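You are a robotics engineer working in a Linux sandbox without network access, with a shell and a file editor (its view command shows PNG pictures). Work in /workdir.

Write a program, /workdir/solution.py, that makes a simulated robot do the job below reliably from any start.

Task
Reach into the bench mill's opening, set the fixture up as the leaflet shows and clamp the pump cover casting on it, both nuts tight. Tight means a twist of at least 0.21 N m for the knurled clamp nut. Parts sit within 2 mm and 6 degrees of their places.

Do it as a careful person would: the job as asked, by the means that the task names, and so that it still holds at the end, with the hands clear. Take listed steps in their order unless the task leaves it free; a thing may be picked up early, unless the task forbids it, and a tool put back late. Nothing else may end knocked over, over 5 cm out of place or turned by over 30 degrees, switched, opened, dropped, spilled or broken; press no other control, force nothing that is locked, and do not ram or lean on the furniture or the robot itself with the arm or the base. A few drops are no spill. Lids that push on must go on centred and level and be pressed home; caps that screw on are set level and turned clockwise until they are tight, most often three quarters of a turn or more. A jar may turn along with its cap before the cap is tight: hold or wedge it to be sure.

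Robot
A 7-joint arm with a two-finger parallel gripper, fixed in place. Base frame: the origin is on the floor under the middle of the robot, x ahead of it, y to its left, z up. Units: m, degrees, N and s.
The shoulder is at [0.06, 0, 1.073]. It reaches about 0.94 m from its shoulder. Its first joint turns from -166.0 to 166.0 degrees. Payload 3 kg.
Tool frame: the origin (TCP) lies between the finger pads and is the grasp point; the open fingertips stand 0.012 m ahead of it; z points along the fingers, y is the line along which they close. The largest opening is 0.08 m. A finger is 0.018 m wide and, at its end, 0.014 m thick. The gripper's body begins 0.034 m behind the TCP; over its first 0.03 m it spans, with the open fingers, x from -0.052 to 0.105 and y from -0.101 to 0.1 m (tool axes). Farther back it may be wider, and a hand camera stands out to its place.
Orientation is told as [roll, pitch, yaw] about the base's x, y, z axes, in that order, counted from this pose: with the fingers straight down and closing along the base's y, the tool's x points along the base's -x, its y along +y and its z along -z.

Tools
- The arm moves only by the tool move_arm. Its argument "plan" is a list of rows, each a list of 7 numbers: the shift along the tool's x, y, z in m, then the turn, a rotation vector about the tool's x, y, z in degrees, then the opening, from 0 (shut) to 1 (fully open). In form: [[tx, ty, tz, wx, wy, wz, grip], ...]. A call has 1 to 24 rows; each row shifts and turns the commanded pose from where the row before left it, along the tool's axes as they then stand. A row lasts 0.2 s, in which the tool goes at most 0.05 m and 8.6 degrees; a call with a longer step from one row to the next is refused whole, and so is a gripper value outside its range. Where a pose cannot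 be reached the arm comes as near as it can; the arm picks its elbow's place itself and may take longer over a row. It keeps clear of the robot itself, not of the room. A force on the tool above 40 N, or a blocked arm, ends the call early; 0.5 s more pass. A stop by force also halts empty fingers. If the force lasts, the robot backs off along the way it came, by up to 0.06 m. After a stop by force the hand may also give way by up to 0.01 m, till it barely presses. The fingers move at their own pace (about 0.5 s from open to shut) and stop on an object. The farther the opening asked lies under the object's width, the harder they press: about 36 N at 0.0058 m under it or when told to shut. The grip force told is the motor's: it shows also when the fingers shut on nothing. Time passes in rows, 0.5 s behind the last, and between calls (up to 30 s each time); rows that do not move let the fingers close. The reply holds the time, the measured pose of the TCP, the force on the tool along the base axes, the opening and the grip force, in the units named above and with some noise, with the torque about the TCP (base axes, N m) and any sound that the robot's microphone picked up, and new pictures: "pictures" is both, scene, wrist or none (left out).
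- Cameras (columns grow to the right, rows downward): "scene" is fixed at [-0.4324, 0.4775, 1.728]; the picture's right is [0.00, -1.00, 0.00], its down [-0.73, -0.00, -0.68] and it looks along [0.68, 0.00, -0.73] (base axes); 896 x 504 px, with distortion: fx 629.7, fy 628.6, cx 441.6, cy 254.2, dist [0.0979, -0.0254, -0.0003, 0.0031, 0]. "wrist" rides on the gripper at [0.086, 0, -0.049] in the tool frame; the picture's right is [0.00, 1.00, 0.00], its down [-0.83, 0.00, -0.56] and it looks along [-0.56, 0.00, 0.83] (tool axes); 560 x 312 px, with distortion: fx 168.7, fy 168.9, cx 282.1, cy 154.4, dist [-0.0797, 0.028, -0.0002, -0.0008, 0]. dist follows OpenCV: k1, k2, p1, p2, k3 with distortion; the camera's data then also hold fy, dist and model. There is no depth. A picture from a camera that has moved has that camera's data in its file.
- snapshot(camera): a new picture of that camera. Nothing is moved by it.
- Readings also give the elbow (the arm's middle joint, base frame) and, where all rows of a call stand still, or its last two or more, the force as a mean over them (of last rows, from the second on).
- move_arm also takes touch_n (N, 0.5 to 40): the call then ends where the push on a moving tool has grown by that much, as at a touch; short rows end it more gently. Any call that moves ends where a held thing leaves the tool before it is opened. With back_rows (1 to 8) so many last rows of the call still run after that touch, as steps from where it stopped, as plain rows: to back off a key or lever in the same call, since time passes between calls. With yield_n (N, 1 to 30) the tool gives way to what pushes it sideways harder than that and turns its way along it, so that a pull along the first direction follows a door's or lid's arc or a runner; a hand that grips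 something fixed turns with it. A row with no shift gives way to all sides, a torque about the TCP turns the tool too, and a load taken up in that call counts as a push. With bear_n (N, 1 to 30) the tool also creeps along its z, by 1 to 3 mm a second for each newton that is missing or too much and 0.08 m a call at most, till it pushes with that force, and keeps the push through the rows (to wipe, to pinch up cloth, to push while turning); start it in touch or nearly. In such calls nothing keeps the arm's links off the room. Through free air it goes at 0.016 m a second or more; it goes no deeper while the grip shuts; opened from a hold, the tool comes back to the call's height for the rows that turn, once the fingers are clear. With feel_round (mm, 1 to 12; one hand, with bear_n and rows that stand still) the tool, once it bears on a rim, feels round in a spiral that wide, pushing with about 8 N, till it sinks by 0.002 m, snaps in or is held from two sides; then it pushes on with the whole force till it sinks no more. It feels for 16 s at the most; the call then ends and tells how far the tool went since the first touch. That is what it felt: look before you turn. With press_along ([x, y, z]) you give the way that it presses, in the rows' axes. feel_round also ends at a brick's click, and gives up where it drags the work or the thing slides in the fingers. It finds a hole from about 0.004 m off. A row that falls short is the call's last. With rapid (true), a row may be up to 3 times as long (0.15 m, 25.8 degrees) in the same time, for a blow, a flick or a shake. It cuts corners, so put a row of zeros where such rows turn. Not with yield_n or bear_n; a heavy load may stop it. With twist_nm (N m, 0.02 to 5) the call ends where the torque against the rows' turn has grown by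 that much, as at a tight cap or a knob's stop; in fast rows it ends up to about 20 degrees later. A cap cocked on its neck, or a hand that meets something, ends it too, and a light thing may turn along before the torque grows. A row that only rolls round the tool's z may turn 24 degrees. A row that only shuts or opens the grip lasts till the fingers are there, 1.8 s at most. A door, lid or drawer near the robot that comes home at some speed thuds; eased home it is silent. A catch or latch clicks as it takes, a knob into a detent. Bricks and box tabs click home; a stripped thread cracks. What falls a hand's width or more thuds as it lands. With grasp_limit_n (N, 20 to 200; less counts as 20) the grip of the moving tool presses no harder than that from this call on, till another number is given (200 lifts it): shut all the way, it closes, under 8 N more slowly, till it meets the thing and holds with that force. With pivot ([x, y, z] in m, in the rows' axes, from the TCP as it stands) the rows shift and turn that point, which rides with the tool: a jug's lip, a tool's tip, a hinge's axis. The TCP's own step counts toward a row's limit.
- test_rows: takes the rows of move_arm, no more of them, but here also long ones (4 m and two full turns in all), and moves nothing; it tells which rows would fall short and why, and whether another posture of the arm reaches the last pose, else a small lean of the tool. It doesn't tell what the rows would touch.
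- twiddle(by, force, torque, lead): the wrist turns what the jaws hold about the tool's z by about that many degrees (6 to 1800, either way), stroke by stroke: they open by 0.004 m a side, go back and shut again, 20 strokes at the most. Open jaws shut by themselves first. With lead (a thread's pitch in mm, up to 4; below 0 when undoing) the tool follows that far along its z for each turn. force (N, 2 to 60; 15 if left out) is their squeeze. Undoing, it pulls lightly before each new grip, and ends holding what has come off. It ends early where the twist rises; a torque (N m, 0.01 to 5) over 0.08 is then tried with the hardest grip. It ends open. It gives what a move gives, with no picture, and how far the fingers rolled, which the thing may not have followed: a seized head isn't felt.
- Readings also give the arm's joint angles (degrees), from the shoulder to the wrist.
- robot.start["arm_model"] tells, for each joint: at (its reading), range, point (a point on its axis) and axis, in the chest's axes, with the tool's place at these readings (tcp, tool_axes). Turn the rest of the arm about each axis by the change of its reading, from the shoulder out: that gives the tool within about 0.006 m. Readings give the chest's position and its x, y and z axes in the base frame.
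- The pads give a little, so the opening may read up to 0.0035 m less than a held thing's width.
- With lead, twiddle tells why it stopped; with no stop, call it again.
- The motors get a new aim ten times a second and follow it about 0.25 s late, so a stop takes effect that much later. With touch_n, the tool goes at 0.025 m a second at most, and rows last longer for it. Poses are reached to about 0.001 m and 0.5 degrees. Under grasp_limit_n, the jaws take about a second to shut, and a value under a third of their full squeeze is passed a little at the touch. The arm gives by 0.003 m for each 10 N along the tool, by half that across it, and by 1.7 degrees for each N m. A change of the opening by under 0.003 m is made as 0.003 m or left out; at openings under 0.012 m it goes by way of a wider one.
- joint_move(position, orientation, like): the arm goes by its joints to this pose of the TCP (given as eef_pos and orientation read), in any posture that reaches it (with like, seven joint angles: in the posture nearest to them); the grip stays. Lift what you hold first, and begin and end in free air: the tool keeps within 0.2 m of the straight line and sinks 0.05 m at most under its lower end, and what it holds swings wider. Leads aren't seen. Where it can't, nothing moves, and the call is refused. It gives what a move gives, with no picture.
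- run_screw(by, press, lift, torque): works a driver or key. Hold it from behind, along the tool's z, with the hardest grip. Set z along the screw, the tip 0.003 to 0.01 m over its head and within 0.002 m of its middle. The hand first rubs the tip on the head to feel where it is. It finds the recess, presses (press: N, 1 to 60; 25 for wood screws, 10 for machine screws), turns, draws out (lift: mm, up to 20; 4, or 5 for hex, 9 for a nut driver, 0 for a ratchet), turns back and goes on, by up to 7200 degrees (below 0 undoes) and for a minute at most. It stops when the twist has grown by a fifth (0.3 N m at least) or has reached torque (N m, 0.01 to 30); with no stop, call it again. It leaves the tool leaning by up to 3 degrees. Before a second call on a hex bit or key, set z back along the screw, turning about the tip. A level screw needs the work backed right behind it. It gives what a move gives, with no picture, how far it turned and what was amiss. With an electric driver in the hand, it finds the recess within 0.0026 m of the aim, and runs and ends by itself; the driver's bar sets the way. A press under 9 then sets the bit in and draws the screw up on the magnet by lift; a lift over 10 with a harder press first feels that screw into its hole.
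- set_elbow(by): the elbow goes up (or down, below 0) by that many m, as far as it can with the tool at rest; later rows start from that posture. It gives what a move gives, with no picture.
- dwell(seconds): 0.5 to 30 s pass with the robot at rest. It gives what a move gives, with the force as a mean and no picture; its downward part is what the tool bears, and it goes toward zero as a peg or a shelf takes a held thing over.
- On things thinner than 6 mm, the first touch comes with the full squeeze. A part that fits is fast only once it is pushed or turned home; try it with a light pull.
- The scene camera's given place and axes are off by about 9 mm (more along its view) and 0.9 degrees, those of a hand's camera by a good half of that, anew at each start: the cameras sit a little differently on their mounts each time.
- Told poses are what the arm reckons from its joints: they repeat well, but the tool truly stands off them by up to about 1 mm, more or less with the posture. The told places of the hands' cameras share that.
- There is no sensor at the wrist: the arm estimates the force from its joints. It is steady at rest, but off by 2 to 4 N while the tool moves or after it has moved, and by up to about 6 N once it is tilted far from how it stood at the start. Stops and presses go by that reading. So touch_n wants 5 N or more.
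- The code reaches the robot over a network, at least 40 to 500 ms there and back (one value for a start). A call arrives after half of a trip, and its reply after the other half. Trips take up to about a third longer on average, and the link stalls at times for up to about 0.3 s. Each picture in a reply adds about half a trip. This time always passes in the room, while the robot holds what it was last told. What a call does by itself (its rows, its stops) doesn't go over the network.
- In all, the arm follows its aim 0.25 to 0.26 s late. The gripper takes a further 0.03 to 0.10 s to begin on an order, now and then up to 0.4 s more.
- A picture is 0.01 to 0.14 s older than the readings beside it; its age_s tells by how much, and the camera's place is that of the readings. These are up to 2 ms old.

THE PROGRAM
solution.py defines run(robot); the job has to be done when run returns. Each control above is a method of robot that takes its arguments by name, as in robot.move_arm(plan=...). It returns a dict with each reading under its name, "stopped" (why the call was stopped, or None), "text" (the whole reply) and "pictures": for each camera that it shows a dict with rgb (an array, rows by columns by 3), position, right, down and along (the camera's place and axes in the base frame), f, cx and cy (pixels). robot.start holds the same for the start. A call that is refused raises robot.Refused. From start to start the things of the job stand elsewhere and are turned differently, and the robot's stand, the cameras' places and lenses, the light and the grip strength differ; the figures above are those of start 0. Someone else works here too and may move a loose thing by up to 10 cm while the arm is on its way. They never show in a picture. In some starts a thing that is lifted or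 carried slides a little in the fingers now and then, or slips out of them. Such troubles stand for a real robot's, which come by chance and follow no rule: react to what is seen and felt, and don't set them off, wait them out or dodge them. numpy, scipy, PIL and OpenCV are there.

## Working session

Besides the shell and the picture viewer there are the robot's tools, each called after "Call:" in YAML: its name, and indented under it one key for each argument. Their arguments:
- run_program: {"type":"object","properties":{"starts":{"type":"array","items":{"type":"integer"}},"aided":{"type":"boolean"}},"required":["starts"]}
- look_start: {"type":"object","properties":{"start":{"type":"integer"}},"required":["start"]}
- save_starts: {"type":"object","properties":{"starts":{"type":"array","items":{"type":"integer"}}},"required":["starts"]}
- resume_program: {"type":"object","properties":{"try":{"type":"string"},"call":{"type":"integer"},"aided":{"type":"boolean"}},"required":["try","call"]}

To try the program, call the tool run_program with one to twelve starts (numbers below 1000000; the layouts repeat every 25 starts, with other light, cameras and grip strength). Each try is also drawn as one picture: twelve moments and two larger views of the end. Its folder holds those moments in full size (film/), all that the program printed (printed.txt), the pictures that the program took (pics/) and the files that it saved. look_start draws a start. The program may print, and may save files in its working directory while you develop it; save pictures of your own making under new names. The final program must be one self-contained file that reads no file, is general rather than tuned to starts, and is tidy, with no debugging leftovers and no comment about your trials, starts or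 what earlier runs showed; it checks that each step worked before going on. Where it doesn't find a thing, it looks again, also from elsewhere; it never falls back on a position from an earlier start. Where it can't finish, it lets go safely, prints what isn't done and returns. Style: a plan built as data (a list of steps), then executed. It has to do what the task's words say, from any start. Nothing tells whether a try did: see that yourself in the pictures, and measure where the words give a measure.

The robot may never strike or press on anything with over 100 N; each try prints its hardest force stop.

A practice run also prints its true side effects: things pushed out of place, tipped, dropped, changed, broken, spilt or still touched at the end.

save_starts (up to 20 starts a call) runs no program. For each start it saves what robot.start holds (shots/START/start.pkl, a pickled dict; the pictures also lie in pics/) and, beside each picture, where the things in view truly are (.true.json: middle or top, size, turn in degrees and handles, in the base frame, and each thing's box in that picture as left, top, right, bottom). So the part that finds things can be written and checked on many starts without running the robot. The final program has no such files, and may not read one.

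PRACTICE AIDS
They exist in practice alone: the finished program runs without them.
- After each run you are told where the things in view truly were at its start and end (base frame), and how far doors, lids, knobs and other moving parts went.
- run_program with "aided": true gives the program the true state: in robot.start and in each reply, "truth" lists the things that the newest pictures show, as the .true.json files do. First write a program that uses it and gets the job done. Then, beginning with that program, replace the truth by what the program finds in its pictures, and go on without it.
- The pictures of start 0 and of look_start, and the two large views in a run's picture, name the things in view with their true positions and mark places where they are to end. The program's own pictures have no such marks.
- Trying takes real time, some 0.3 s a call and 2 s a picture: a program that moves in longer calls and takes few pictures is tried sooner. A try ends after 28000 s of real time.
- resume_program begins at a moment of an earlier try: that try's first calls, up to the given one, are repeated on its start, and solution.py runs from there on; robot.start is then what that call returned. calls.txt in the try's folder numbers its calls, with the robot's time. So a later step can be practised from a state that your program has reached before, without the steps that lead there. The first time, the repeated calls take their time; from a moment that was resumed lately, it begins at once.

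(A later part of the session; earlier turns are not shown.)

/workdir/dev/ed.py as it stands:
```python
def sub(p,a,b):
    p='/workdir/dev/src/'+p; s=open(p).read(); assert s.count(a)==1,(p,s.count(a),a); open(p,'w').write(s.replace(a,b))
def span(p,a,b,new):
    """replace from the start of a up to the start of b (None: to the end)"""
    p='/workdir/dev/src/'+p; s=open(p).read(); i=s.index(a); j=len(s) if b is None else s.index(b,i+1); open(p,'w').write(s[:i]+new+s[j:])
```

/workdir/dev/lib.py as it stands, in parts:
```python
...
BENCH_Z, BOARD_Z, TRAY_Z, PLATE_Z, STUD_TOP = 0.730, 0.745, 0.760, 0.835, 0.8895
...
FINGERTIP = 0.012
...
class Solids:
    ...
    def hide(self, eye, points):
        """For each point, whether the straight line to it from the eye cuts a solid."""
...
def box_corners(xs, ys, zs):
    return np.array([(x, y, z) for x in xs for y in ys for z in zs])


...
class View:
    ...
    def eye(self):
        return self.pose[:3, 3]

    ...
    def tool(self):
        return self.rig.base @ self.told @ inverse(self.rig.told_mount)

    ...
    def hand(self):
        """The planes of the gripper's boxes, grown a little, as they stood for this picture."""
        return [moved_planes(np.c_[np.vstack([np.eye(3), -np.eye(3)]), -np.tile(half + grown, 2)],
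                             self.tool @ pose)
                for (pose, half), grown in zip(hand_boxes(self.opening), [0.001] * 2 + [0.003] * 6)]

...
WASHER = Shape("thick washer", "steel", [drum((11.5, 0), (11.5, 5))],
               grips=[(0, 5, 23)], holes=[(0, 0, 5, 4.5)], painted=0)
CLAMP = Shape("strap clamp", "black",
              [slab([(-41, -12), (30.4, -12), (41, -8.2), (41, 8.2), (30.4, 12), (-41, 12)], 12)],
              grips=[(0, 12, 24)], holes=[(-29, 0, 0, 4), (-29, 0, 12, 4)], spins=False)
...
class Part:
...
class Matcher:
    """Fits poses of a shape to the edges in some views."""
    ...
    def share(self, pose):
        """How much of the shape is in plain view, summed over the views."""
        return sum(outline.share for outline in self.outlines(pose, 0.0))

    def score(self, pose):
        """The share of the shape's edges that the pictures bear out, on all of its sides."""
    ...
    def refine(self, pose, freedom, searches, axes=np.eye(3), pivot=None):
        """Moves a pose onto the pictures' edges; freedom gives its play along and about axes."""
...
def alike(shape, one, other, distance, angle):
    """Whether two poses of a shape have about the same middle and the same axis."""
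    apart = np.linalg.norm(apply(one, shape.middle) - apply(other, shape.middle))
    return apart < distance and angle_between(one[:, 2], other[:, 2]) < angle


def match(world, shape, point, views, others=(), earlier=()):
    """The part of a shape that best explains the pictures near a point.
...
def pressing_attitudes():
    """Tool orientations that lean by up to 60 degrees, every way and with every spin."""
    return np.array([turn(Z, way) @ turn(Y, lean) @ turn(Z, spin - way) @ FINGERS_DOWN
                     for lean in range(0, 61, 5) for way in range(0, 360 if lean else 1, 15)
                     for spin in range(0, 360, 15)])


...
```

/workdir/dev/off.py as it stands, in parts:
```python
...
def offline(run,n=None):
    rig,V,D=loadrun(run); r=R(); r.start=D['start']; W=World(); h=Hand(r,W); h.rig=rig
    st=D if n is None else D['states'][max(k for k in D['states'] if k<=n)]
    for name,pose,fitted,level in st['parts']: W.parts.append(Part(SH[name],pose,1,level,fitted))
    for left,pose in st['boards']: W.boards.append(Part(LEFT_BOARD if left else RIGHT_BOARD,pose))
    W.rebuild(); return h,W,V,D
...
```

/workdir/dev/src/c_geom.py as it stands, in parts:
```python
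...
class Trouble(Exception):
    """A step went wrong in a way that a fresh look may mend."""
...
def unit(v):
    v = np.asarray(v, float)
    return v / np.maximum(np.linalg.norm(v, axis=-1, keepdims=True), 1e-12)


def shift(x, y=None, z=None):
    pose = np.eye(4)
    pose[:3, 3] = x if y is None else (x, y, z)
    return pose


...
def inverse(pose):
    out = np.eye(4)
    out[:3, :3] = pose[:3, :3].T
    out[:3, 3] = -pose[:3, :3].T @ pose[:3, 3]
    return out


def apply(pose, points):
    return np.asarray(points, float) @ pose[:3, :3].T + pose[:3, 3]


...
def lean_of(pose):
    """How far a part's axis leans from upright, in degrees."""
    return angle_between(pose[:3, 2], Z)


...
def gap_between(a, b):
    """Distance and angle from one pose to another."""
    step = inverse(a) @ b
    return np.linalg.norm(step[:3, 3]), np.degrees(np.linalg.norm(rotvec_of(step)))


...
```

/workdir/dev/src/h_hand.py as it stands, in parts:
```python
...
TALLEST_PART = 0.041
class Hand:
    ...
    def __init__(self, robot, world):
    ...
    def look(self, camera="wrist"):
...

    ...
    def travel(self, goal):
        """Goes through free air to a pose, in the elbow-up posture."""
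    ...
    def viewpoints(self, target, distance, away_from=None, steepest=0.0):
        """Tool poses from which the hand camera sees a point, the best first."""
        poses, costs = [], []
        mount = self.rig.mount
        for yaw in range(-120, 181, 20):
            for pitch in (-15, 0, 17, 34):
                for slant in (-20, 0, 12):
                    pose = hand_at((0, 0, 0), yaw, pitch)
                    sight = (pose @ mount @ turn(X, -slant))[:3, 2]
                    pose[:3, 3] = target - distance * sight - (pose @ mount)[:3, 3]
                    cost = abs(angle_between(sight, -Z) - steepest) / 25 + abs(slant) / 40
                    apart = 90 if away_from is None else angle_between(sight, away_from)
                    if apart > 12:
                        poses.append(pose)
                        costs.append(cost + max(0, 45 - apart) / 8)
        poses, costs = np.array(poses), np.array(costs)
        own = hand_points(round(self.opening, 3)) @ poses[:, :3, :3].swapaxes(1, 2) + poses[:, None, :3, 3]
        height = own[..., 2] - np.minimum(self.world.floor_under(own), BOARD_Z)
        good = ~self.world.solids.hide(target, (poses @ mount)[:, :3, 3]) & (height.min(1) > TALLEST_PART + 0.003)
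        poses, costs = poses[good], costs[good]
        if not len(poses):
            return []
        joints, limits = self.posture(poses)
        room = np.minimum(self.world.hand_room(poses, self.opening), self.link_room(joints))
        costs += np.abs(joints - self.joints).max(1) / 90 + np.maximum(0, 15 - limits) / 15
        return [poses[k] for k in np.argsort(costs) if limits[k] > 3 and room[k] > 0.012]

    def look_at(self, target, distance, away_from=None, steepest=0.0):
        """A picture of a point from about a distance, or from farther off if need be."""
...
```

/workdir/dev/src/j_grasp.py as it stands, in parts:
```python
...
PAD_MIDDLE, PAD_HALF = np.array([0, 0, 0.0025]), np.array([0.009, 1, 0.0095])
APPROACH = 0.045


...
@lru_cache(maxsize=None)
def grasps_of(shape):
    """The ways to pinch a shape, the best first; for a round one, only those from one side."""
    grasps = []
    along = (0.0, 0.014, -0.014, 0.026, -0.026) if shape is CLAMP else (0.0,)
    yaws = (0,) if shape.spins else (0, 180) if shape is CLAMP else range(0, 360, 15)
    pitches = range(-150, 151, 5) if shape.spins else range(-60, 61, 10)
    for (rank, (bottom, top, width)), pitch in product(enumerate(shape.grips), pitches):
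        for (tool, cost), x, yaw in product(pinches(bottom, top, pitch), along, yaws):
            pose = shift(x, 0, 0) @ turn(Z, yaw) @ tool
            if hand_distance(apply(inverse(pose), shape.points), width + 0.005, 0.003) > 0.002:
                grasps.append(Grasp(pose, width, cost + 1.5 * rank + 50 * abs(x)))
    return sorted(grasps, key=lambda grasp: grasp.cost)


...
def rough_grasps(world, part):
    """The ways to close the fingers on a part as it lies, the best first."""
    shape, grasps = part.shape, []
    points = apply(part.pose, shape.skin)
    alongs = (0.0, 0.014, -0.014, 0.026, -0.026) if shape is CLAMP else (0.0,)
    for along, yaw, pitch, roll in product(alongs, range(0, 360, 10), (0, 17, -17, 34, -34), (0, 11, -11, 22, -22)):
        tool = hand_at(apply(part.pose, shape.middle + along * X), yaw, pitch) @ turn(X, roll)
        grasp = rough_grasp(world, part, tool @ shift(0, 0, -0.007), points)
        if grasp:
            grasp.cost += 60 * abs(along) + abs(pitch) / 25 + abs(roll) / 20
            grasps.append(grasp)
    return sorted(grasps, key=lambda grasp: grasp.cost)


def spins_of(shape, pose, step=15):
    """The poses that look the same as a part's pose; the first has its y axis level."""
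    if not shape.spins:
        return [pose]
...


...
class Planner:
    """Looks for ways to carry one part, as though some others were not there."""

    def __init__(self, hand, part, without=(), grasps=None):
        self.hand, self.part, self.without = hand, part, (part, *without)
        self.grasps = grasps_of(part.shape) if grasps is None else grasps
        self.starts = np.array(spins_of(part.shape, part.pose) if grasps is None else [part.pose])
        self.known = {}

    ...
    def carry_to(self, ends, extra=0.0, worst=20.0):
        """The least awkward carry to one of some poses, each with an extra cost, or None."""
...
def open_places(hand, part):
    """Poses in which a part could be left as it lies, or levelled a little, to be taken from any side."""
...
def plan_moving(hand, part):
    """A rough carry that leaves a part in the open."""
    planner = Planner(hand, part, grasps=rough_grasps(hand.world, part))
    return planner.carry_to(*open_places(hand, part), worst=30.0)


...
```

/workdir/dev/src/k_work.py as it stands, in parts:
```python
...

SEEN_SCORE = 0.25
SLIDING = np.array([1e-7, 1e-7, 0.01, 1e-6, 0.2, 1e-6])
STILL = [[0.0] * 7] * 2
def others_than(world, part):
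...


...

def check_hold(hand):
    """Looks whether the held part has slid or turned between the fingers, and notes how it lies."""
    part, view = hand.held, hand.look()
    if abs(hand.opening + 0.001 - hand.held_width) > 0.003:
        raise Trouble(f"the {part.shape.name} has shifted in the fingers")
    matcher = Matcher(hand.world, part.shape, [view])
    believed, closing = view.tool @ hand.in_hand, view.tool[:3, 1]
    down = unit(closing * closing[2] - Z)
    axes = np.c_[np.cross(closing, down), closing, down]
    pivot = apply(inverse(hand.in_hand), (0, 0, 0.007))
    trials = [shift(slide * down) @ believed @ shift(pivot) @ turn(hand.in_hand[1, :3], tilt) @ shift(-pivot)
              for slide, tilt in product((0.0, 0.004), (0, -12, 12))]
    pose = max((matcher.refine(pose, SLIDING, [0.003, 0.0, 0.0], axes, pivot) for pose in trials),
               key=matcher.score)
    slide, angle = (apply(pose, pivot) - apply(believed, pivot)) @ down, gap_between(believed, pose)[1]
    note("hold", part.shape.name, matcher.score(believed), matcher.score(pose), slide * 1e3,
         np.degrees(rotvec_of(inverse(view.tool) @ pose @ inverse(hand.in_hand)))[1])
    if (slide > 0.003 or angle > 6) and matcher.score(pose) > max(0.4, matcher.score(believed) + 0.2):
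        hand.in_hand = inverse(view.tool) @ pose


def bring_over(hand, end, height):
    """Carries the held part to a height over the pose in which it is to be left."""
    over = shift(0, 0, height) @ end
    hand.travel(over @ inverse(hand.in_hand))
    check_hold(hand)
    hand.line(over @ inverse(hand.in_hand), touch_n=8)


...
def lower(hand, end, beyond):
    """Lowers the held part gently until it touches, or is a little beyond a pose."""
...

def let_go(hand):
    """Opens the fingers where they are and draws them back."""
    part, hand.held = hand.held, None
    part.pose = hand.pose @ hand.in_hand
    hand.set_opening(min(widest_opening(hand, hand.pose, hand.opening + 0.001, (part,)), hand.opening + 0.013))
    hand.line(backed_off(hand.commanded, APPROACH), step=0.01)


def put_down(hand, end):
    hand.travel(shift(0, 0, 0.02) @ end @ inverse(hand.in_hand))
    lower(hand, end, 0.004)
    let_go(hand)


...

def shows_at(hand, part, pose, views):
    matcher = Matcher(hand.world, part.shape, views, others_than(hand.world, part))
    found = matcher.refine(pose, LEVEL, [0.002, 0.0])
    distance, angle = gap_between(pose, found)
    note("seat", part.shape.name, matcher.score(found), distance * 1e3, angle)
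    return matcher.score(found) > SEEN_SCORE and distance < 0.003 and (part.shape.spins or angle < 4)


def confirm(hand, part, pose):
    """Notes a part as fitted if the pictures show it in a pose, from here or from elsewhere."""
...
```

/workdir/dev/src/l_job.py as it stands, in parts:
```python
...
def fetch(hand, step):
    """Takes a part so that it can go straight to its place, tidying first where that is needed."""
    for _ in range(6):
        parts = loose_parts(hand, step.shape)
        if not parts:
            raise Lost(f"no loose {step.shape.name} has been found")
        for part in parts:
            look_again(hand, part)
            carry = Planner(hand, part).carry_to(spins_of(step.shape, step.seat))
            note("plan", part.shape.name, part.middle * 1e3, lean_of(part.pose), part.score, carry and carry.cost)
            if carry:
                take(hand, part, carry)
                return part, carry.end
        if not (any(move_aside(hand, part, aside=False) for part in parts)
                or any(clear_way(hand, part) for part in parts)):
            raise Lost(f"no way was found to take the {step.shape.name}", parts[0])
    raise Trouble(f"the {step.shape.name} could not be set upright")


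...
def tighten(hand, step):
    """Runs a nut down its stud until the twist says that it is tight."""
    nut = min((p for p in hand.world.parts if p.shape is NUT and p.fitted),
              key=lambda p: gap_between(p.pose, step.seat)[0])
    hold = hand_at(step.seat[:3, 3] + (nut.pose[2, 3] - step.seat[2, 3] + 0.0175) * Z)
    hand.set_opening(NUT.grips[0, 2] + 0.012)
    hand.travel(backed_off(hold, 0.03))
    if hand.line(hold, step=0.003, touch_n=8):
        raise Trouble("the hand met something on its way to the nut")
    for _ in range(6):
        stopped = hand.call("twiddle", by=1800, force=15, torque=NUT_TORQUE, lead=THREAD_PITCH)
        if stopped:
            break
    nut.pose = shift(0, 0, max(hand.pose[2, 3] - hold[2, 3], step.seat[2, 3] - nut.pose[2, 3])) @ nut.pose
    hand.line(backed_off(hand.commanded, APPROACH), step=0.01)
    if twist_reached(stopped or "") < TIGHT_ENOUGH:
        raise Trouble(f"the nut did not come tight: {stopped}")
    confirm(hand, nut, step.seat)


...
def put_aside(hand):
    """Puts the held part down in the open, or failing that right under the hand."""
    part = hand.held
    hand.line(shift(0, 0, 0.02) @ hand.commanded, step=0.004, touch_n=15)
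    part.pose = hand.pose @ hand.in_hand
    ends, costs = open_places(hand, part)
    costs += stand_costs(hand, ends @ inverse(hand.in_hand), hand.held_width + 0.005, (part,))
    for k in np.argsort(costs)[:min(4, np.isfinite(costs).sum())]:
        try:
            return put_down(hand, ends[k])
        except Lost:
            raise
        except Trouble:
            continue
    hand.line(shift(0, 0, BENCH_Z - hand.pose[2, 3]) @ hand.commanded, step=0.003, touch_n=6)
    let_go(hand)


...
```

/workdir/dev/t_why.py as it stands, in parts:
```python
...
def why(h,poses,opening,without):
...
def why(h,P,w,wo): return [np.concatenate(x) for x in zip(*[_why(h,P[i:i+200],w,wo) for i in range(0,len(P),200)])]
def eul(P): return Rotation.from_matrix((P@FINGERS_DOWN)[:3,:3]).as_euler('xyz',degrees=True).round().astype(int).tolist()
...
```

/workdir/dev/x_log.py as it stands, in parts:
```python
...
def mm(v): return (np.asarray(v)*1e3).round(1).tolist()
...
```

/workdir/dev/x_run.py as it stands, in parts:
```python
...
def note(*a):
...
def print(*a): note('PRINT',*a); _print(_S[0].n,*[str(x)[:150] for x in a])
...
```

```bash
cd /workdir/dev; cat src/a_head.py src/b_model.py src/e_world.py src/g_shapes.py; cat off.py x_run.py lg res
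```

```text
"""Sets up the pump cover fixture in the bench mill and clamps the casting on it.

All poses are 4 x 4 matrices in the station frame: its origin is on the floor under
the point midway between the fixture's studs, x points into the mill, y to the left.
A part's own frame has its origin in the middle of its foot and z along its axis.
"""
import re
from contextlib import suppress
from dataclasses import dataclass, field
from functools import cached_property, lru_cache
from itertools import product

import cv2
import numpy as np
from scipy import ndimage
from scipy.optimize import least_squares
from scipy.spatial import ConvexHull, cKDTree
from scipy.spatial.transform import Rotation

# ---------------------------------------------------------------- the station

BENCH_Z, BOARD_Z, TRAY_Z, PLATE_Z, STUD_TOP = 0.730, 0.745, 0.760, 0.835, 0.8895
BENCH_FRONT, BENCH_RIGHT = -0.257, -0.43
MILL_SIDE, WALL = 0.205, 0.010
# The chip tray, its lip, the saddle, the way cover, the table and the fixture plate:
# the span in x, half the width and the span in z of each.
MILL_BLOCKS = [((-0.157, 0.5), MILL_SIDE, (BENCH_Z, TRAY_Z)),
               ((-0.157, -0.150), MILL_SIDE, (TRAY_Z, 0.790)),
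               ((-0.1025, 0.0875), 0.110, (TRAY_Z, 0.785)),
               ((0.0775, 0.5), 0.075, (TRAY_Z, 0.805)),
               ((-0.0925, 0.0775), 0.171, (0.785, 0.815)),
               ((-0.076, 0.060), 0.146, (0.815, PLATE_Z))]
WALL_PROFILE = [(-0.155, 0.73), (-0.155, 0.804), (0.085, 0.861), (0.14, 0.97), (0.17, 1.2), (0.17, 1.6)]
LEAFLET_FOOT = [(0.205, 0.245), (0.105, 0.655)]
LEAFLET_RISE = (0.130, 0.032, 0.275)
PAD_HOLES = [(0.0, 0.051), (0.0, -0.051), (-0.045, 0.0)]
PIN_HOLES = [(-0.036, 0.036), (-0.036, -0.036)]
POST_HOLES = [(0.0, 0.116), (0.0, -0.116)]
STUDS = [(0.0, 0.086), (0.0, -0.086)]
RINGS = np.array([(x, y, PLATE_Z + 0.0007) for x, y in PAD_HOLES + PIN_HOLES + POST_HOLES])
SPIGOT_LENGTH = 0.010
RING_RADII = (0.0053, 0.011)
WASHER_PEGS = [(-0.0856, 0.03, 0.023), (-0.0856, -0.03, 0.023)]

# ---------------------------------------------------------------- the robot

STRAIGHT_ELBOW = 28.0
FULL_OPENING, SHUT = 0.08, 0.003
FINGERTIP = 0.012

# ---------------------------------------------------------------- what is in the way

def hull_planes(corners):
    """Rows (normal, offset) of a convex solid, negative inside."""
    return np.unique(ConvexHull(corners).equations.round(7), axis=0)


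class Solids:
    """Convex solids, each given by its planes."""

    def __init__(self, solids):
        self.each = list(solids)
        self.planes = np.vstack(self.each).astype(np.float32)
        self.firsts = np.cumsum([0] + [len(planes) for planes in self.each[:-1]])

    def heights(self, points):
        return self.planes[:, :3] @ np.float32(points).reshape(-1, 3).T + self.planes[:, 3:]

    def largest(self, values):
        return np.array([v.max(0) for v in np.split(values, self.firsts[1:])])

    def distance(self, points):
        """From points to the nearest solid; negative inside."""
        flat = np.reshape(points, (-1, 3))
        batches = np.array_split(flat, len(flat) // 5000 + 1)
        return np.hstack([self.largest(self.heights(b)).min(0) for b in batches]).reshape(np.shape(points)[:-1])

    def hide(self, eye, points):
        """For each point, whether the straight line to it from the eye cuts a solid."""
        near, far = self.heights(eye) + 0.0002, self.heights(points) + 0.0002
        crossing = near / np.where(near == far, 1e-9, near - far)
        enters = np.where(near > 0, np.where(far < 0, crossing, 2), 0)
        leaves = np.where((near <= 0) & (far > 0), crossing, 1)
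        return (self.largest(enters) < -self.largest(-leaves)).any(0)


def moved_planes(planes, pose):
    return planes @ inverse(pose)


def box_corners(xs, ys, zs):
    return np.array([(x, y, z) for x in xs for y in ys for z in zs])


def box_edges(centre, half, step):
    corners = box_corners((-1, 1), (-1, 1), (-1, 1))
    pairs = [(a, b) for a in corners for b in corners if (b - a).sum() == 2 == abs(b - a).sum()]
    return np.vstack([along_path([centre + a * half, centre + b * half], step) for a, b in pairs])


def hand_boxes(opening):
    """The gripper as boxes (pose, half sizes) in the tool frame; the finger pads come first."""
    g = opening / 2
    spans = [((-0.009, 0.009), (s * g, s * (g + 0.0145)), (-0.007, FINGERTIP)) for s in (1, -1)]
    spans += [((-0.0105, 0.0105), (s * (g + a), s * (g + b)), zs) for s in (1, -1) for a, b, zs in
              [(0.009, 0.021, (-0.015, -0.006)), (0.012, 0.0265, (-0.036, -0.015))]]
    spans += [((-0.021, 0.021), (-0.101, 0.101), (-0.055, -0.034)),
              ((-0.027, 0.027), (-0.104, 0.104), (-0.080, -0.055)),
              ((-0.032, 0.032), (-0.104, 0.104), (-0.115, -0.080)),
              ((-0.053, -0.020), (-0.018, 0.018), (-0.093, -0.0435)),
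              ((-0.042, 0.042), (-0.090, 0.090), (-0.155, -0.115)),
              ((0.030, 0.075), (-0.007, 0.007), (-0.112, -0.080))]
    boxes = [(shift(np.mean(s, 1)), np.abs(np.diff(s)[:, 0]) / 2) for s in spans]
    return boxes + [(shift(0.099, 0, -0.074) @ turn(Y, -34), np.array([0.0135, 0.016, 0.016]))]


@lru_cache(maxsize=None)
def hand_points(opening):
    return np.unique(np.vstack([apply(pose, box_edges(0, half, 0.03))
                                for pose, half in hand_boxes(opening)]).round(5), axis=0)


class World:
    """The furniture as convex solids, the boards, and the parts as last seen.

    Mirages are matches of parts that turned out not to be there when the fingers closed.
    Snags are tool poses that the hand could not get to.
    """

    def __init__(self):
        self.boards = []
        self.parts = []
        self.mirages = []
        self.snags = []
        self.surveys = 0
        solids = [box_corners((BENCH_FRONT - 0.04, 0.6), (-1.5, 0.9), (0.6, BENCH_Z)),
                  box_corners((0.5, 0.6), (-1.5, 1.5), (0.0, 2.0)),
                  box_corners((0.185, 0.5), (-0.41, -0.235), (BENCH_Z, 0.765))]
        self.fixed = [hull_planes(corners)
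                      for corners in solids + self.mill_solids() + [self.leaflet_solid()]]
        rims = [along_path([(x, s * y, z) for x, z in WALL_PROFILE[:5]], 0.006)
                for s in (1, -1) for y in (MILL_SIDE, MILL_SIDE - WALL)]
        rims += [along_path([(xs[0], y, zs[1]), (xs[0], -y, zs[1]), (xs[1], -y, zs[1]), (xs[1], y, zs[1])],
                            0.006, closed=True) for xs, y, zs in MILL_BLOCKS if xs[1] < 0.1]
        rims += [circle(0.004, z, 6, xy) for xy in STUDS for z in np.arange(STUD_TOP, PLATE_Z, -0.006)]
        self.rims = np.vstack(rims)
        self.rebuild()

    @staticmethod
    def mill_solids():
        sides = (-MILL_SIDE, MILL_SIDE)
        solids = [box_corners(xs, (-y, y), zs) for xs, y, zs in MILL_BLOCKS]
        solids.append(box_corners((0.17, 0.5), sides, (0.93, 1.6)))
        solids += [np.vstack([circle(0.004, z, 6, xy) for z in (PLATE_Z, STUD_TOP)]) for xy in STUDS]
        for s in (1, -1):
            for edge in (WALL_PROFILE[:3], WALL_PROFILE[2:5]):
                outline = edge + [(0.5, edge[-1][1]), (0.5, BENCH_Z), (edge[0][0], BENCH_Z)]
                solids.append(np.array([(x, s * y, z) for x, z in outline
                                        for y in (MILL_SIDE, MILL_SIDE - WALL)]))
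        return solids

    @staticmethod
    def leaflet_solid():
        foot = np.c_[LEAFLET_FOOT, [BENCH_Z] * 2] - 0.01 * X
        return np.vstack([foot, foot + LEAFLET_RISE, foot + np.multiply(LEAFLET_RISE, (2, 2, 0))])

    def rebuild(self):
        """Takes in the boards' present poses."""
        self.solids = Solids(self.fixed + [board.planes()[0] for board in self.boards])
        self.pegs = [apply(board.pose, peg) for board in self.boards if board.shape is LEFT_BOARD
                     for peg in WASHER_PEGS]
        self.sockets = [np.r_[xy, PLATE_Z] for xy in PAD_HOLES + PIN_HOLES + POST_HOLES]
        self.sockets += [hole for board in self.boards for hole in apply(board.pose, board.shape.holes[:, :3])]
        self.edges = np.vstack([self.rims] + [board.points() for board in self.boards]
                               + [peg + circle(0.004, 0.004, 6) for peg in self.pegs])

    def distance(self, points):
        return self.solids.distance(points)

    def floor_under(self, points):
        """Height of the level surface under each point."""
        x, y = np.moveaxis(np.asarray(points)[..., :2], -1, 0)
        z = np.full(x.shape, BENCH_Z)
        for board in self.boards:
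            z[board.distance(np.stack([x, y, np.full(x.shape, BOARD_Z - 0.005)], -1)) < 0] = BOARD_Z
        for xs, half_width, (_, height) in MILL_BLOCKS:
            z[(x > xs[0]) & (x < xs[1]) & (np.abs(y) < half_width)] = height
        return z

    def sockets_near(self, point, radius):
        return [mouth for mouth in self.sockets if np.linalg.norm((mouth - point)[:2]) < radius]

    def cloud(self, without=()):
        return np.vstack([self.edges] + [p.points() for p in self.parts if p not in without])

    def hand_room(self, poses, opening, without=(), reach=0.03):
        """For each tool pose, the gripper's distance from everything, capped at reach."""
        poses = np.asarray(poses).reshape(-1, 4, 4)
        own = hand_points(round(opening, 3))
        room = self.distance(own @ poses[:, :3, :3].swapaxes(1, 2) + poses[:, None, :3, 3]).min(1)
        room = np.minimum(room, reach)
        cloud = self.cloud(without)
        for k in np.flatnonzero(room > 0):
            room[k] = min(room[k], hand_distance(apply(inverse(poses[k]), cloud), opening, reach))
        return room

    def part_room(self, part, poses, without=()):
        """For each pose of a part, its distance from the furniture and the other parts."""
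        poses = np.asarray(poses).reshape(-1, 4, 4)
        points = part.shape.points @ poses[:, :3, :3].swapaxes(1, 2) + poses[:, None, :3, 3]
        others = cKDTree(self.cloud((part, *without))).query(points, distance_upper_bound=0.05)[0]
        return np.minimum(self.distance(points), others - 0.002).min(1)


@lru_cache(maxsize=None)
def stacked_hand_boxes(opening):
    poses, halves = zip(*hand_boxes(opening))
    return np.array([inverse(p) for p in poses]), np.array(halves)[:, None]


def hand_distance(points, opening, reach):
    """Least distance from points in the tool frame to the gripper."""
    near = points[box_distance(points, (0.034, 0, -0.072), (0.088, 0.104, 0.084)) < reach]
    if not len(near):
        return reach
    frames, halves = stacked_hand_boxes(round(opening, 3))
    local = near @ frames[:, :3, :3].swapaxes(1, 2) + frames[:, None, :3, 3]
    return min(reach, box_distance(local, 0, halves).min())


# ---------------------------------------------------------------- the parts' shapes

def drum(*profile):
    """A convex solid of revolution through rings given as (radius, height) in mm."""
    return np.vstack([circle(radius / 1000, z / 1000, 32) for radius, z in profile])


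def slab(outline, thickness):
    """A convex prism on an outline given in mm."""
    return np.array([(x, y, z) for x, y in outline for z in (0, thickness)]) / 1000


def rib(heading):
    """One of the casting's ribs, which run down from its boss to its flange."""
    corners = [(r, y, z) for r, z in ((20, 8), (20, 23), (43, 9), (43, 8)) for y in (-1.5, 1.5)]
    return apply(turn(Z, heading), np.array(corners) / 1000)


def lump_edges(corners, step):
    """Rows (middle, span, one face's normal, the other's) for short pieces of a solid's edges."""
    hull, rows = ConvexHull(corners), []
    for face, others in enumerate(hull.neighbors):
        for k, other in enumerate(others):
            normals = hull.equations[[face, other], :3]
            if other > face and normals[0] @ normals[1] < 0.9999:
                a, b = corners[np.delete(hull.simplices[face], k)]
                count = int(np.linalg.norm(b - a) / step) + 1
                rows += [(a + (b - a) * (n + 0.5) / count, (b - a) / count, *normals)
                         for n in range(count)]
    return np.array(rows)


def hole_edges(x, y, z, radius):
    """Rows like those of lump_edges for the mouth of a hole in a level face."""
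    rim = circle(radius, z, 20, (x, y))
    normal = np.tile(Z if z else -Z, (20, 1))
    return np.stack([rim, (np.roll(rim, 1, 0) - np.roll(rim, -1, 0)) / 2, normal, normal], 1)


class Shape:
    """A part as convex lumps, of which the first `painted` ones show its colour.

    Grips are the stretches (bottom, top, width) that the fingers may take; holes are
    (x, y, z, radius); both are given in mm.
    """

    def __init__(self, name, colour, lumps, grips=(), holes=(), painted=2, spins=True):
        self.name, self.colour, self.lumps, self.spins = name, colour, lumps, spins
        self.grips = np.array(grips) / 1000
        self.holes = np.reshape(holes, (-1, 4)) / 1000
        self.corners = np.vstack(lumps)
        self.height = self.corners[:, 2].max()
        self.middle = np.array([0, 0, self.height / 2])
        self.reach = np.linalg.norm(self.corners - self.middle, axis=1).max()
        self.solids = Solids(hull_planes(lump) for lump in lumps)
        self.painted = Solids(self.solids.each[:painted]) if painted else None
        pieces = [lump_edges(lump, max(0.002, self.reach / 20)) for lump in lumps]
        self.edges = np.vstack(pieces + [hole_edges(*hole) for hole in self.holes])
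        order = np.arange(len(self.edges))
        self.edge_painted = order < sum(map(len, pieces[:painted]))
        self.edge_sharp = ((self.edges[:, 2] * self.edges[:, 3]).sum(1) < 0.7) | (
            order >= sum(map(len, pieces)))
        cells = np.round(self.edges[:, 0] / 0.004)
        self.points = self.edges[np.unique(cells, axis=0, return_index=True)[1], 0]

    @cached_property
    def skin(self):
        """Points all over the surface: those of a fine grid that lie near it, moved onto it."""
        axes = [np.arange(low, high + 0.001, 0.001) for low, high in zip(self.corners.min(0), self.corners.max(0))]
        grid, points = np.stack(np.meshgrid(*axes), -1).reshape(-1, 3), [self.edges[:, 0]]
        for planes in self.solids.each:
            near = grid[np.abs(Solids([planes]).distance(grid)) < 0.0005]
            heights = near @ planes[:, :3].T + planes[:, 3]
            points.append(near - heights.max(1)[:, None] * planes[heights.argmax(1), :3])
        return np.vstack(points)


SPIGOT = drum((5, 0), (5, 10))
PAD = Shape("brass rest pad", "brass", [SPIGOT, drum((8, 10), (8, 24))], grips=[(10, 24, 16)])
PIN = Shape("locating pin", "steel",
            [SPIGOT, drum((7, 10), (7, 22)), drum((4.6, 22), (4.6, 37), (3, 41))],
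            grips=[(10, 22, 14), (22, 37, 9.3)], painted=0)
POST = Shape("heel post", "red",
             [drum((9, 10), (9, 32)), SPIGOT, drum((3.5, 32), (3.5, 39), (2.5, 41))],
             grips=[(10, 32, 18)], painted=1)
NUT = Shape("knurled clamp nut", "brass", [drum((8.2, 0), (8.2, 7)), drum((15, 7), (15, 19))],
            grips=[(7, 19, 30)], holes=[(0, 0, 0, 4.2), (0, 0, 19, 4.2)])
WASHER = Shape("thick washer", "steel", [drum((11.5, 0), (11.5, 5))],
               grips=[(0, 5, 23)], holes=[(0, 0, 5, 4.5)], painted=0)
CLAMP = Shape("strap clamp", "black",
              [slab([(-41, -12), (30.4, -12), (41, -8.2), (41, 8.2), (30.4, 12), (-41, 12)], 12)],
              grips=[(0, 12, 24)], holes=[(-29, 0, 0, 4), (-29, 0, 12, 4)], spins=False)
CASTING = Shape("pump cover casting", "grey",
                [slab([(-16.3, -64), (-42.5, -44.2), (-50.6, 0), (-42.7, 44), (-20.8, 62.1),
                       (19.4, 64), (35.1, 50.4), (46.2, 12.7), (39.5, -39.1), (20.8, -64.2)], 8),
                 drum((21, 8), (21, 30)), rib(30), rib(-30), rib(180)],
                grips=[(15, 30, 42)], spins=False,
                holes=[(-28.5, 36, 8, 5.1), (-28.5, -36, 8, 5.1), (0, 0, 30, 12.8)])
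LEFT_BOARD = Shape("parts board", "white", [slab(SQUARE * (125, 75), 15)], spins=False,
                   holes=[(x, y, 15, 5.3) for x, y in [(-25, 28), (-25, -28), (30, 28), (30, -28),
                                                       (85, 0), (85, 48), (85, -48)]])
RIGHT_BOARD = Shape("parts board", "white", [slab(SQUARE * (75, 75), 15)], spins=False)
SPIGOTED = (PAD, PIN, POST)
KIT = {CASTING: 1, CLAMP: 2, NUT: 2, POST: 2, PAD: 3, WASHER: 2, PIN: 2}


@dataclass(eq=False)
class Part:
    shape: Shape
    pose: np.ndarray
    score: float = 0.0
    level: bool = False
    fitted: bool = False

    @property
    def middle(self):
        return apply(self.pose, self.shape.middle)

    def points(self):
        return apply(self.pose, self.shape.points)

    def distance(self, points):
        return self.shape.solids.distance(apply(inverse(self.pose), points))

    def planes(self):
        return [moved_planes(planes, self.pose) for planes in self.shape.solids.each]


from pics import *
import lib,time
lib.note=lambda *a: print('   note',*[np.round(np.float64(x),2).tolist() if isinstance(x,(float,np.floating,np.ndarray)) else x for x in a])
class R: Refused=Exception
def offline(run,n=None):
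    rig,V,D=loadrun(run); r=R(); r.start=D['start']; W=World(); h=Hand(r,W); h.rig=rig
    st=D if n is None else D['states'][max(k for k in D['states'] if k<=n)]
    for name,pose,fitted,level in st['parts']: W.parts.append(Part(SH[name],pose,1,level,fitted))
    for left,pose in st['boards']: W.boards.append(Part(LEFT_BOARD if left else RIGHT_BOARD,pose))
    W.rebuild(); return h,W,V,D
def nearest(W,x,y): return min(W.parts,key=lambda p:np.hypot(p.middle[0]-x/1e3,p.middle[1]-y/1e3))
def desc(c):
    if not c: return None
    f=lambda P:(mm(P[:3,3]),Rotation.from_matrix((P@FINGERS_DOWN)[:3,:3]).as_euler('xyz',degrees=True).round().tolist())
    return f"cost {c.cost:.1f} (grasp {c.grasp.cost:.1f}) take {f(c.start@c.grasp.tool)} leave {f(c.end@c.grasp.tool)} lean {lean_of(c.end):.0f}"
def mm(v): return (np.asarray(v)*1e3).round().astype(int).tolist()
_S=[]
def note(*a):
    f=lambda x: np.round(np.float64(x),2).tolist() if isinstance(x,(float,np.floating,np.ndarray)) else x
    _S[0].say(*map(f,a))
_run,_Hand,_out,_stock=run,Hand,carry_out,take_stock
def Hand(r,w):
    h=_Hand(r,w); r.hand=h; return h
def carry_out(h,step):
    note('STEP',step.name,'cpu',_t.process_time()-_S[0].t0); _S[0].states[_S[0].n]=state(h.world); _out(h,step)
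def take_stock(h,*a,**k):
    _stock(h,*a,**k); note('stock',' '.join(f'{p.shape.name.split()[-1]}{(p.middle[:2]*1e3).round().astype(int).tolist()}/{lean_of(p.pose):.0f}/{p.score:.2f}' for p in h.world.parts if not p.fitted))
    _S[0].states[_S[0].n]=state(h.world)
    m=[s.name for s in KIT if missing(h.world,s)]
    if m: print('stock: missing',m)
_print=print
def print(*a): note('PRINT',*a); _print(_S[0].n,*[str(x)[:150] for x in a])
def run(robot):
    S=Spy(robot); _S.append(S); S.states={}
    try: _run(S)
    finally: S.dump(holds=S.__dict__.get("holds"),states=S.states,**state(S.hand.world))
_hold=check_hold
def check_hold(h):
    S=_S[0]; b=h.in_hand; s=h.held.shape; _hold(h); v=View(S.pics[-1][1],h.rig); ts=[t for t in S.pics[-1][2] or [] if t['name']==s.name]
    S.__dict__.setdefault('holds',{})[S.n]=(s.name,b,h.in_hand)
    if ts:
        c=[apply(inverse(v.tool),apply(h.rig.base,t['centre']))-apply(b,s.middle) for t in ts]; k=np.argmin(np.linalg.norm(c,axis=1))
        note('truehold',c[k]*1e3,'tilt',ts[k]['tilt'],'believed',lean_of(v.tool@b),'UPDATED' if h.in_hand is not b else '')
ATTEMPTS=5
#!/bin/bash
# lg RUN from to : compact call log
f=$(ls -d /workdir/runs/$1*|head -1)/calls.log
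awk -v a=$2 -v b=$3 '/^[0-9]/{n=$1} n>=a&&n<=b' $f | sed -E "s/STOP stopped in row/STOP/; s/move_arm //; s/joint_move \{\}/J/; s/; the commanded.*//; s/'//g; s/: the force on the tool changed by as much as was asked/ touch/; s/ t=[0-9]+//; s/ M=\[[^]]*\]//; s/press_along: 3/pa/; s/press_along: \[[^]]*\]/pa/; s/, /,/g" | grep -v "mean force" | grep -v " snap$" | cut -c1-${4:-170}
#!/bin/bash
# res RUN "step name" nsteps : build a resume program; prints the call to resume from
f=$(ls -d /workdir/runs/$1*|head -1)
read n m < <(awk -v s="# STEP $2" '/^[0-9]/{n=$1; if($2!="snap")m=$1} index($0,s){print n,m; exit}' $f/calls.log)
echo "RES=('$1',$n,$3)" > /tmp/cfg.py; cd /workdir/dev; python build.py x_log.py x_run.py /tmp/cfg.py x_res.py; echo try $(basename $f) call $m
```

```bash
cd /workdir/dev; cat > /tmp/e1.py <<'EOF'
import sys; sys.path.insert(0,'/workdir/dev')
from ed import *
# 2. viewpoints
sub('h_hand.py','''        good = ~self.world.solids.hide(target, (poses @ mount)[:, :3, 3]) & (height.min(1) > TALLEST_PART + 0.003)
''','''        eyes = (poses @ mount)[:, :3, 3]
        hidden = self.world.solids.hide(target + 0.009 * unit(eyes - target), eyes)
        good = ~hidden & (height.min(1) > TALLEST_PART + 0.003)
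''')
# 3. check_hold
sub('k_work.py','SLIDING = np.array([1e-7, 1e-7, 0.01, 1e-6, 0.2, 1e-6])','SLIDING = np.array([0.0003, 0.0005, 0.01, 1e-6, 1e-6, 1e-6])')
span('k_work.py','def check_hold','def bring_over','''def check_hold(hand):
    """Looks whether the held part still lies between the fingers as it did, and notes a slide."""
    part, view = hand.held, hand.look()
    matcher = Matcher(hand.world, part.shape, [view])
    believed, closing = view.tool @ hand.in_hand, view.tool[:3, 1]
    down = unit(closing * closing[2] - Z)
    axes = np.c_[np.cross(closing, down), closing, down]
    poses = [matcher.refine(shift(slide * down) @ believed, SLIDING, [0.002, 0.0, 0.0], axes)
             for slide in (0.0, 0.003, 0.006, 0.009)]
    scores = [matcher.score(pose) for pose in poses]
    slide = (poses[np.argmax(scores)] - believed)[:3, 3] @ down
    note("hold", part.shape.name, matcher.share(believed), np.array(scores), slide * 1e3)
    unseen = max(scores) < HELD_SCORE and matcher.share(believed) > 0.3
    if unseen or abs(hand.opening + 0.001 - hand.held_width) > 0.003:
        raise Trouble(f"the {part.shape.name} has shifted in the fingers")
    if slide > 0.004 and max(scores) > 1.35 * scores[0]:
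        hand.in_hand = inverse(view.tool) @ shift(slide * down) @ believed


''')
sub('k_work.py','SEEN_SCORE = 0.25','SEEN_SCORE, HELD_SCORE = 0.25, 0.22')
sub('k_work.py','''def put_down(hand, end):
    hand.travel(shift(0, 0, 0.02) @ end @ inverse(hand.in_hand))
    lower(hand, end, 0.004)
''','''def put_down(hand, end, beyond=0.004):
    hand.travel(shift(0, 0, 0.02) @ end @ inverse(hand.in_hand))
    lower(hand, end, beyond)
''')
sub('l_job.py','return put_down(hand, ends[k])','return put_down(hand, ends[k], beyond=0.02)')
# 1. confirm
span('k_work.py','def shows_at',None,'''def sits_at(hand, part, pose):
    """Whether a pose is what best explains pictures of a part from two or three sides."""
    shape, world = part.shape, hand.world
    middle, views = apply(pose, shape.middle), [hand.look()]
    for _ in range(2):
        views.append(hand.look_at(middle, 0.12, away_from=middle - views[-1].eye, steepest=40))
        found = match(world, shape, middle, views, others_than(world, part), [Part(shape, pose, level=True)])
        turned = not shape.spins and gap_between(found.pose, pose)[1] > 4
        note("seat", shape.name, found.score, (found.middle - middle) * 1e3, lean_of(found.pose), turned)
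        if found.score > SEEN_SCORE and alike(shape, found.pose, pose, 0.003, 6) and not turned:
            part.pose = pose
            return True
    if found.score > SEEN_SCORE:
        part.pose, part.level = found.pose, found.level
    return False


''')
sub('l_job.py','''    let_go(hand)
    confirm(hand, part, step.seat)
''','''    let_go(hand)
    part.fitted = sits_at(hand, part, step.seat)
    if not part.fitted:
        raise Trouble(f"the {step.shape.name} does not sit in its place")
''')
sub('l_job.py','''    confirm(hand, nut, step.seat)
''','''    if not sits_at(hand, nut, step.seat):
        raise Trouble("the nut is not down on its washer")
''')
# 4. centre grips
sub('j_grasp.py','''def grasps_of(shape):
    """The ways to pinch a shape, the best first; for a round one, only those from one side."""
    grasps = []
    along = (0.0, 0.014, -0.014, 0.026, -0.026) if shape is CLAMP else (0.0,)
''','''def grasps_of(shape, centred=False):
    """The ways to pinch a shape, the best first; for a round one, only those from one side."""
    grasps = []
    along = ALONG_CLAMP if shape is CLAMP and not centred else (0.0,)
''')
sub('j_grasp.py','    alongs = (0.0, 0.014, -0.014, 0.026, -0.026) if shape is CLAMP else (0.0,)','    alongs = ALONG_CLAMP if shape is CLAMP else (0.0,)')
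sub('j_grasp.py','APPROACH = 0.045\n','ALONG_CLAMP = (0.0, 0.014, -0.014, 0.026, -0.026)\nAPPROACH = 0.045\n')
sub('j_grasp.py','''    def __init__(self, hand, part, without=(), grasps=None):
        self.hand, self.part, self.without = hand, part, (part, *without)
        self.grasps = grasps_of(part.shape) if grasps is None else grasps
        self.starts = np.array(spins_of(part.shape, part.pose) if grasps is None else [part.pose])
''','''    def __init__(self, hand, part, without=(), rough=False, centred=False):
        self.hand, self.part, self.without = hand, part, (part, *without)
        self.grasps = rough_grasps(hand.world, part) if rough else grasps_of(part.shape, centred)
        self.starts = np.array([part.pose] if rough else spins_of(part.shape, part.pose))
''')
sub('j_grasp.py','''    planner = Planner(hand, part, grasps=rough_grasps(hand.world, part))
    return planner.carry_to(*open_places(hand, part), worst=30.0)
''','''    return Planner(hand, part, rough=True).carry_to(*open_places(hand, part), worst=30.0)
''')
sub('l_job.py','carry = Planner(hand, part).carry_to(','carry = Planner(hand, part, centred=True).carry_to(')
EOF
python /tmp/e1.py; grep -n "pivot" src/*.py; cat src/c_geom.py | sed -n 1,110p | grep -n "def \|class "; ./lg 022_start119 0 2000 200 | grep -E "^#" | grep -vE "hold|last|seat" | tail -40
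```

```text
src/g_vision.py:104:    def refine(self, pose, freedom, searches, axes=np.eye(3), pivot=None):
src/g_vision.py:110:            middle = apply(pose, self.shape.middle if pivot is None else pivot)
8:class Trouble(Exception):
12:class Lost(Trouble):
15:    def __init__(self, message, part=None):
20:class GiveUp(Exception):
24:def unit(v):
29:def shift(x, y=None, z=None):
35:def turn(axis, degrees):
39:def twist(rotvec):
45:def inverse(pose):
52:def apply(pose, points):
56:def rotvec_of(pose):
60:def angle_between(a, b):
64:def lean_of(pose):
69:def heading_of(v):
73:def gap_between(a, b):
79:def between(a, b, count):
86:def hand_at(point, yaw=0.0, pitch=0.0):
91:def circle(radius, z=0.0, count=24, centre=(0.0, 0.0)):
97:def along_path(corners, step, closed=False):
106:def box_distance(points, centre, half):
```

```bash
cd /workdir/dev; python - <<'EOF'
from ed import *
sub('g_vision.py','def refine(self, pose, freedom, searches, axes=np.eye(3), pivot=None):','def refine(self, pose, freedom, searches, axes=np.eye(3)):')
sub('g_vision.py','middle = apply(pose, self.shape.middle if pivot is None else pivot)','middle = apply(pose, self.shape.middle)')
EOF
python build.py x_log.py x_run.py; ./lg 022_start119 0 2000 260 | grep -E "#" | grep -vE "hold|last|seat" | tail -24; cat t_w.py t_why.py t_shove.py
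```

```text
   # stock nut[-78,-450]/180/0.70 nut[-154,-420]/0/0.74 washer[-167,343]/0/0.67 washer[-170,283]/0/0.68 clamp[-215,-214]/0/0.74
   # plan strap clamp [-215.05,-213.5,736.0] 0.0 0.62 1.34
   # STEP left washer cpu 147.5
   # plan thick washer [-167.38,343.06,755.5] 0.0 0.57 1.24
   # STEP right washer cpu 149.21
   # plan thick washer [-170.24,283.55,755.5] 0.0 0.5 1.24
   # PRINT right washer: the thick washer left the fingers
   # stock nut[-78,-450]/180/0.70 nut[-154,-420]/0/0.74 washer[-106,132]/0/0.80
   # plan thick washer [-106.04,132.21,762.5] 0.0 0.68 None
   # tidy None None None None None None
   # PRINT right washer: no way was found to take the thick washer
   # stock nut[-78,-450]/180/0.70 nut[-154,-420]/0/0.74 washer[177,242]/0/0.35
   # plan thick washer [175.99,241.03,732.5] 0.0 0.33 None
   # tidy None None None None None None
   # PRINT right washer: no way was found to take the thick washer
   # stock nut[-78,-450]/180/0.70 nut[-154,-420]/0/0.74 washer[176,243]/0/0.36
   # plan thick washer [175.74,243.89,732.5] 0.0 0.36 None
   # tidy None None None None None None
   # PRINT right washer: no way was found to take the thick washer
   # stock nut[-78,-450]/180/0.68 nut[-154,-419]/0/0.73 washer[176,243]/0/0.34
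   # plan thick washer [175.25,243.76,732.5] 0.0 0.36 None
   # tidy None None None None None None
   # PRINT right washer: no way was found to take the thick washer
   # PRINT Stopped: no way was found to take the thick washer. Not done: right washer,left nut on its stud,right nut on its stud,left nut tight,right nut tight.
from t_shove import *
h,W,V,D=offline('022_start119',668); h.arm.base=h.rig.base
p=[q for q in W.parts if q.shape is WASHER and not q.fitted]; print([mm(q.middle) for q in p])
p=Part(WASHER,shift(-0.106,0.133,TRAY_Z),0.6,True); W.parts=[q for q in W.parts if q.fitted or q.shape is not WASHER]+[p]
print(awkwardness(h,p,p.middle),[(xy,round(awkwardness(h,p,np.r_[xy,0.7625]),1)) for xy in ((-.125,.087),(-.125,.06),(-.125,0),(-.115,.11))])
print([(mm(a[:2]),round(float(b),1)) for a,b in useful_pulls(h,p)[:5]])
print(sd(plan_shoving(h,p)))
for y in (0,0.05,0.08,0.1):
  for x in (-0.135,-0.125,-0.116):
    p.pose=shift(x,y,TRAY_Z); print(x,y,desc(Planner(h,p).carry_to(spins_of(WASHER,PLAN[11].seat))),'|',desc(plan_moving(h,p)),flush=True)
from off import *
import collections
def why(h,poses,opening,without):
    W=h.world; poses=np.array(poses); out=[]
    ok=(poses[:,2,2]<-0.35)&(np.abs(poses[:,2,1])<0.5)
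    below=W.hand_room(poses,opening,without,0.003)
    beside=np.min([W.hand_room(backed_off(poses,g),opening,without,0.008) for g in (0.004,0.02,APPROACH)],axis=0)
    j,l=h.posture(poses); j2,l2=h.posture(backed_off(poses,APPROACH)); lk=np.minimum(h.link_room(j),h.link_room(j2))
    return ok,below,beside,l,l2,lk,j
_why=why
def why(h,P,w,wo): return [np.concatenate(x) for x in zip(*[_why(h,P[i:i+200],w,wo) for i in range(0,len(P),200)])]
def eul(P): return Rotation.from_matrix((P@FINGERS_DOWN)[:3,:3]).as_euler('xyz',degrees=True).round().astype(int).tolist()
def report(h,p,grasps,starts,top=8):
    P=np.array([s@g.tool for g in grasps for s in starts]); w=grasps[0].width+0.007
    ok,below,beside,l,l2,lk,j=why(h,P,w,(p,))
    free=ok&(below>0.0003)&(beside>0.001); reach=(l>2)&(l2>2)
    print(len(P),'ok',ok.sum(),'free',free.sum(),'reach',(ok&reach).sum(),'both',(free&reach).sum(),'links',(free&reach&(lk>0.003)).sum())
    sc=np.minimum.reduce([np.minimum(below,beside)*1e3+1,np.minimum(l,l2)/2,lk*1e3])-100*~ok
    for k in np.argsort(-sc)[:top]: print('  ',mm(P[k,:3,3]),eul(P[k]),'below %.1f beside %.1f lim %.0f %.0f link %.0f'%(below[k]*1e3,beside[k]*1e3,l[k],l2[k],lk[k]*1e3),j[k].round().astype(int).tolist())
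if __name__=='__main__':
  for run,n,sh in (('020_start104',440,CASTING),('020_start109',170,PAD),('020_start113',325,CLAMP)):
    h,W,V,D=offline(run,n)
    for p in [p for p in W.parts if p.shape is sh and not p.fitted]:
        G=grasps_of(sh); print(run,len(G)); report(h,p,G[:3000:1 if len(G)<600 else 2],spins_of(sh,p.pose),5)
        G=rough_grasps(W,p); print(' rough',len(G)); report(h,p,G,[p.pose],5)
  print(h.arm.low,h.arm.high)
from t_why import *
def sd(s): return s and f"{'press' if s.pressing else 'rake'} cost {s.cost:.1f} start {mm(s.start[:3,3])} end {mm(s.end[:3,3])} {eul(s.start)}"
if __name__=='__main__':
  for run,n,sh in (('020_start109',170,PAD),('020_start104',440,CASTING),('020_start113',325,CLAMP),('019_start107',360,CLAMP)):
    h,W,V,D=offline(run,n); h.arm.base=h.rig.base
    for p in [p for p in W.parts if p.shape is sh and not p.fitted]:
        t=time.time(); print(run,[(mm(a[:2]),round(float(b),1)) for a,b in useful_pulls(h,p)[:5]],round(time.time()-t))
        print('   ',sd(plan_shoving(h,p)),round(time.time()-t),flush=True)
```

```bash
cd /workdir/dev; cat > t_w2.py <<'EOF'
from t_shove import *
h,W,V,D=offline('022_start119',668); h.arm.base=h.rig.base
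p=Part(WASHER,shift(-0.106,0.133,TRAY_Z),0.6,True); W.parts=[q for q in W.parts if q.fitted or q.shape is not WASHER]+[p]
print(mm(h.arm.shoulder))
tips = box_corners((-0.009, 0.009), (-0.0145, 0.0145), [FINGERTIP])
for spot in (p.middle+0.0025*Z, p.middle+(-0.006,0,0.0025)):
    poses = pressing_attitudes().copy()
    corners = tips @ poses[:, :3, :3].swapaxes(1, 2); side=-Z
    leading = (corners @ side > (corners @ side).max(1, keepdims=True) - 0.0005)[..., None]
    poses[:, :3, 3] = spot - (corners * leading).sum(1) / leading.sum(1)
    ok,below,beside,l,l2,lk,j=why(h,poses,0.0,(p,))
    free=ok&(below>0.0003)&(beside>0.001); reach=(l>2)&(l2>2)
    print(len(poses),'ok',ok.sum(),'below',(ok&(below>0.0003)).sum(),'free',free.sum(),'both',(free&reach).sum(),'links',(free&reach&(lk>0.003)).sum())
    sc=np.minimum.reduce([np.minimum(below,beside)*1e3+1,np.minimum(l,l2)/2,lk*1e3])-100*~ok
    for k in np.argsort(-sc)[:6]: print('  ',mm(poses[k,:3,3]),eul(poses[k]),'below %.1f beside %.1f lim %.0f %.0f link %.0f'%(below[k]*1e3,beside[k]*1e3,l[k],l2[k],lk[k]*1e3))
EOF
time python t_w2.py
```

```text
[-633, -83, 1073]
6936 ok 5271 below 6 free 0 both 0 links 0
   [-109, 134, 780] [0, 50, 165] below -1.2 beside -1.4 lim 8 45 link 35
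   [-112, 122, 782] [10, 34, 153] below -0.8 beside -1.5 lim 51 49 link 40
   [-112, 122, 782] [-10, -34, -27] below -0.8 beside -1.5 lim 1 7 link 40
   [-109, 132, 780] [0, 50, -165] below -1.2 beside -1.4 lim -1 -1 link 18
   [-111, 133, 779] [0, 55, 180] below -0.6 beside -1.1 lim -1 -1 link 21
   [-107, 145, 782] [-12, 38, 176] below 0.3 beside -0.8 lim -1 1 link 46
6936 ok 5271 below 15 free 14 both 14 links 14
   [-110, 146, 782] [-8, 29, 178] below 2.6 beside 3.6 lim 13 17 link 46
   [-110, 146, 782] [8, -29, -2] below 2.6 beside 3.6 lim 13 17 link 47
   [-110, 143, 783] [-16, 26, 176] below 2.9 beside 2.6 lim 12 17 link 48
   [-110, 143, 783] [16, -26, -4] below 2.9 beside 2.6 lim 12 17 link 48
   [-108, 146, 781] [-5, 19, 179] below 2.5 beside 2.5 lim 29 33 link 36
   [-109, 146, 781] [-7, 24, 179] below 2.4 beside 3.0 lim 21 25 link 44
real	0m16.560s
user	0m25.592s
sys	0m2.517s
```

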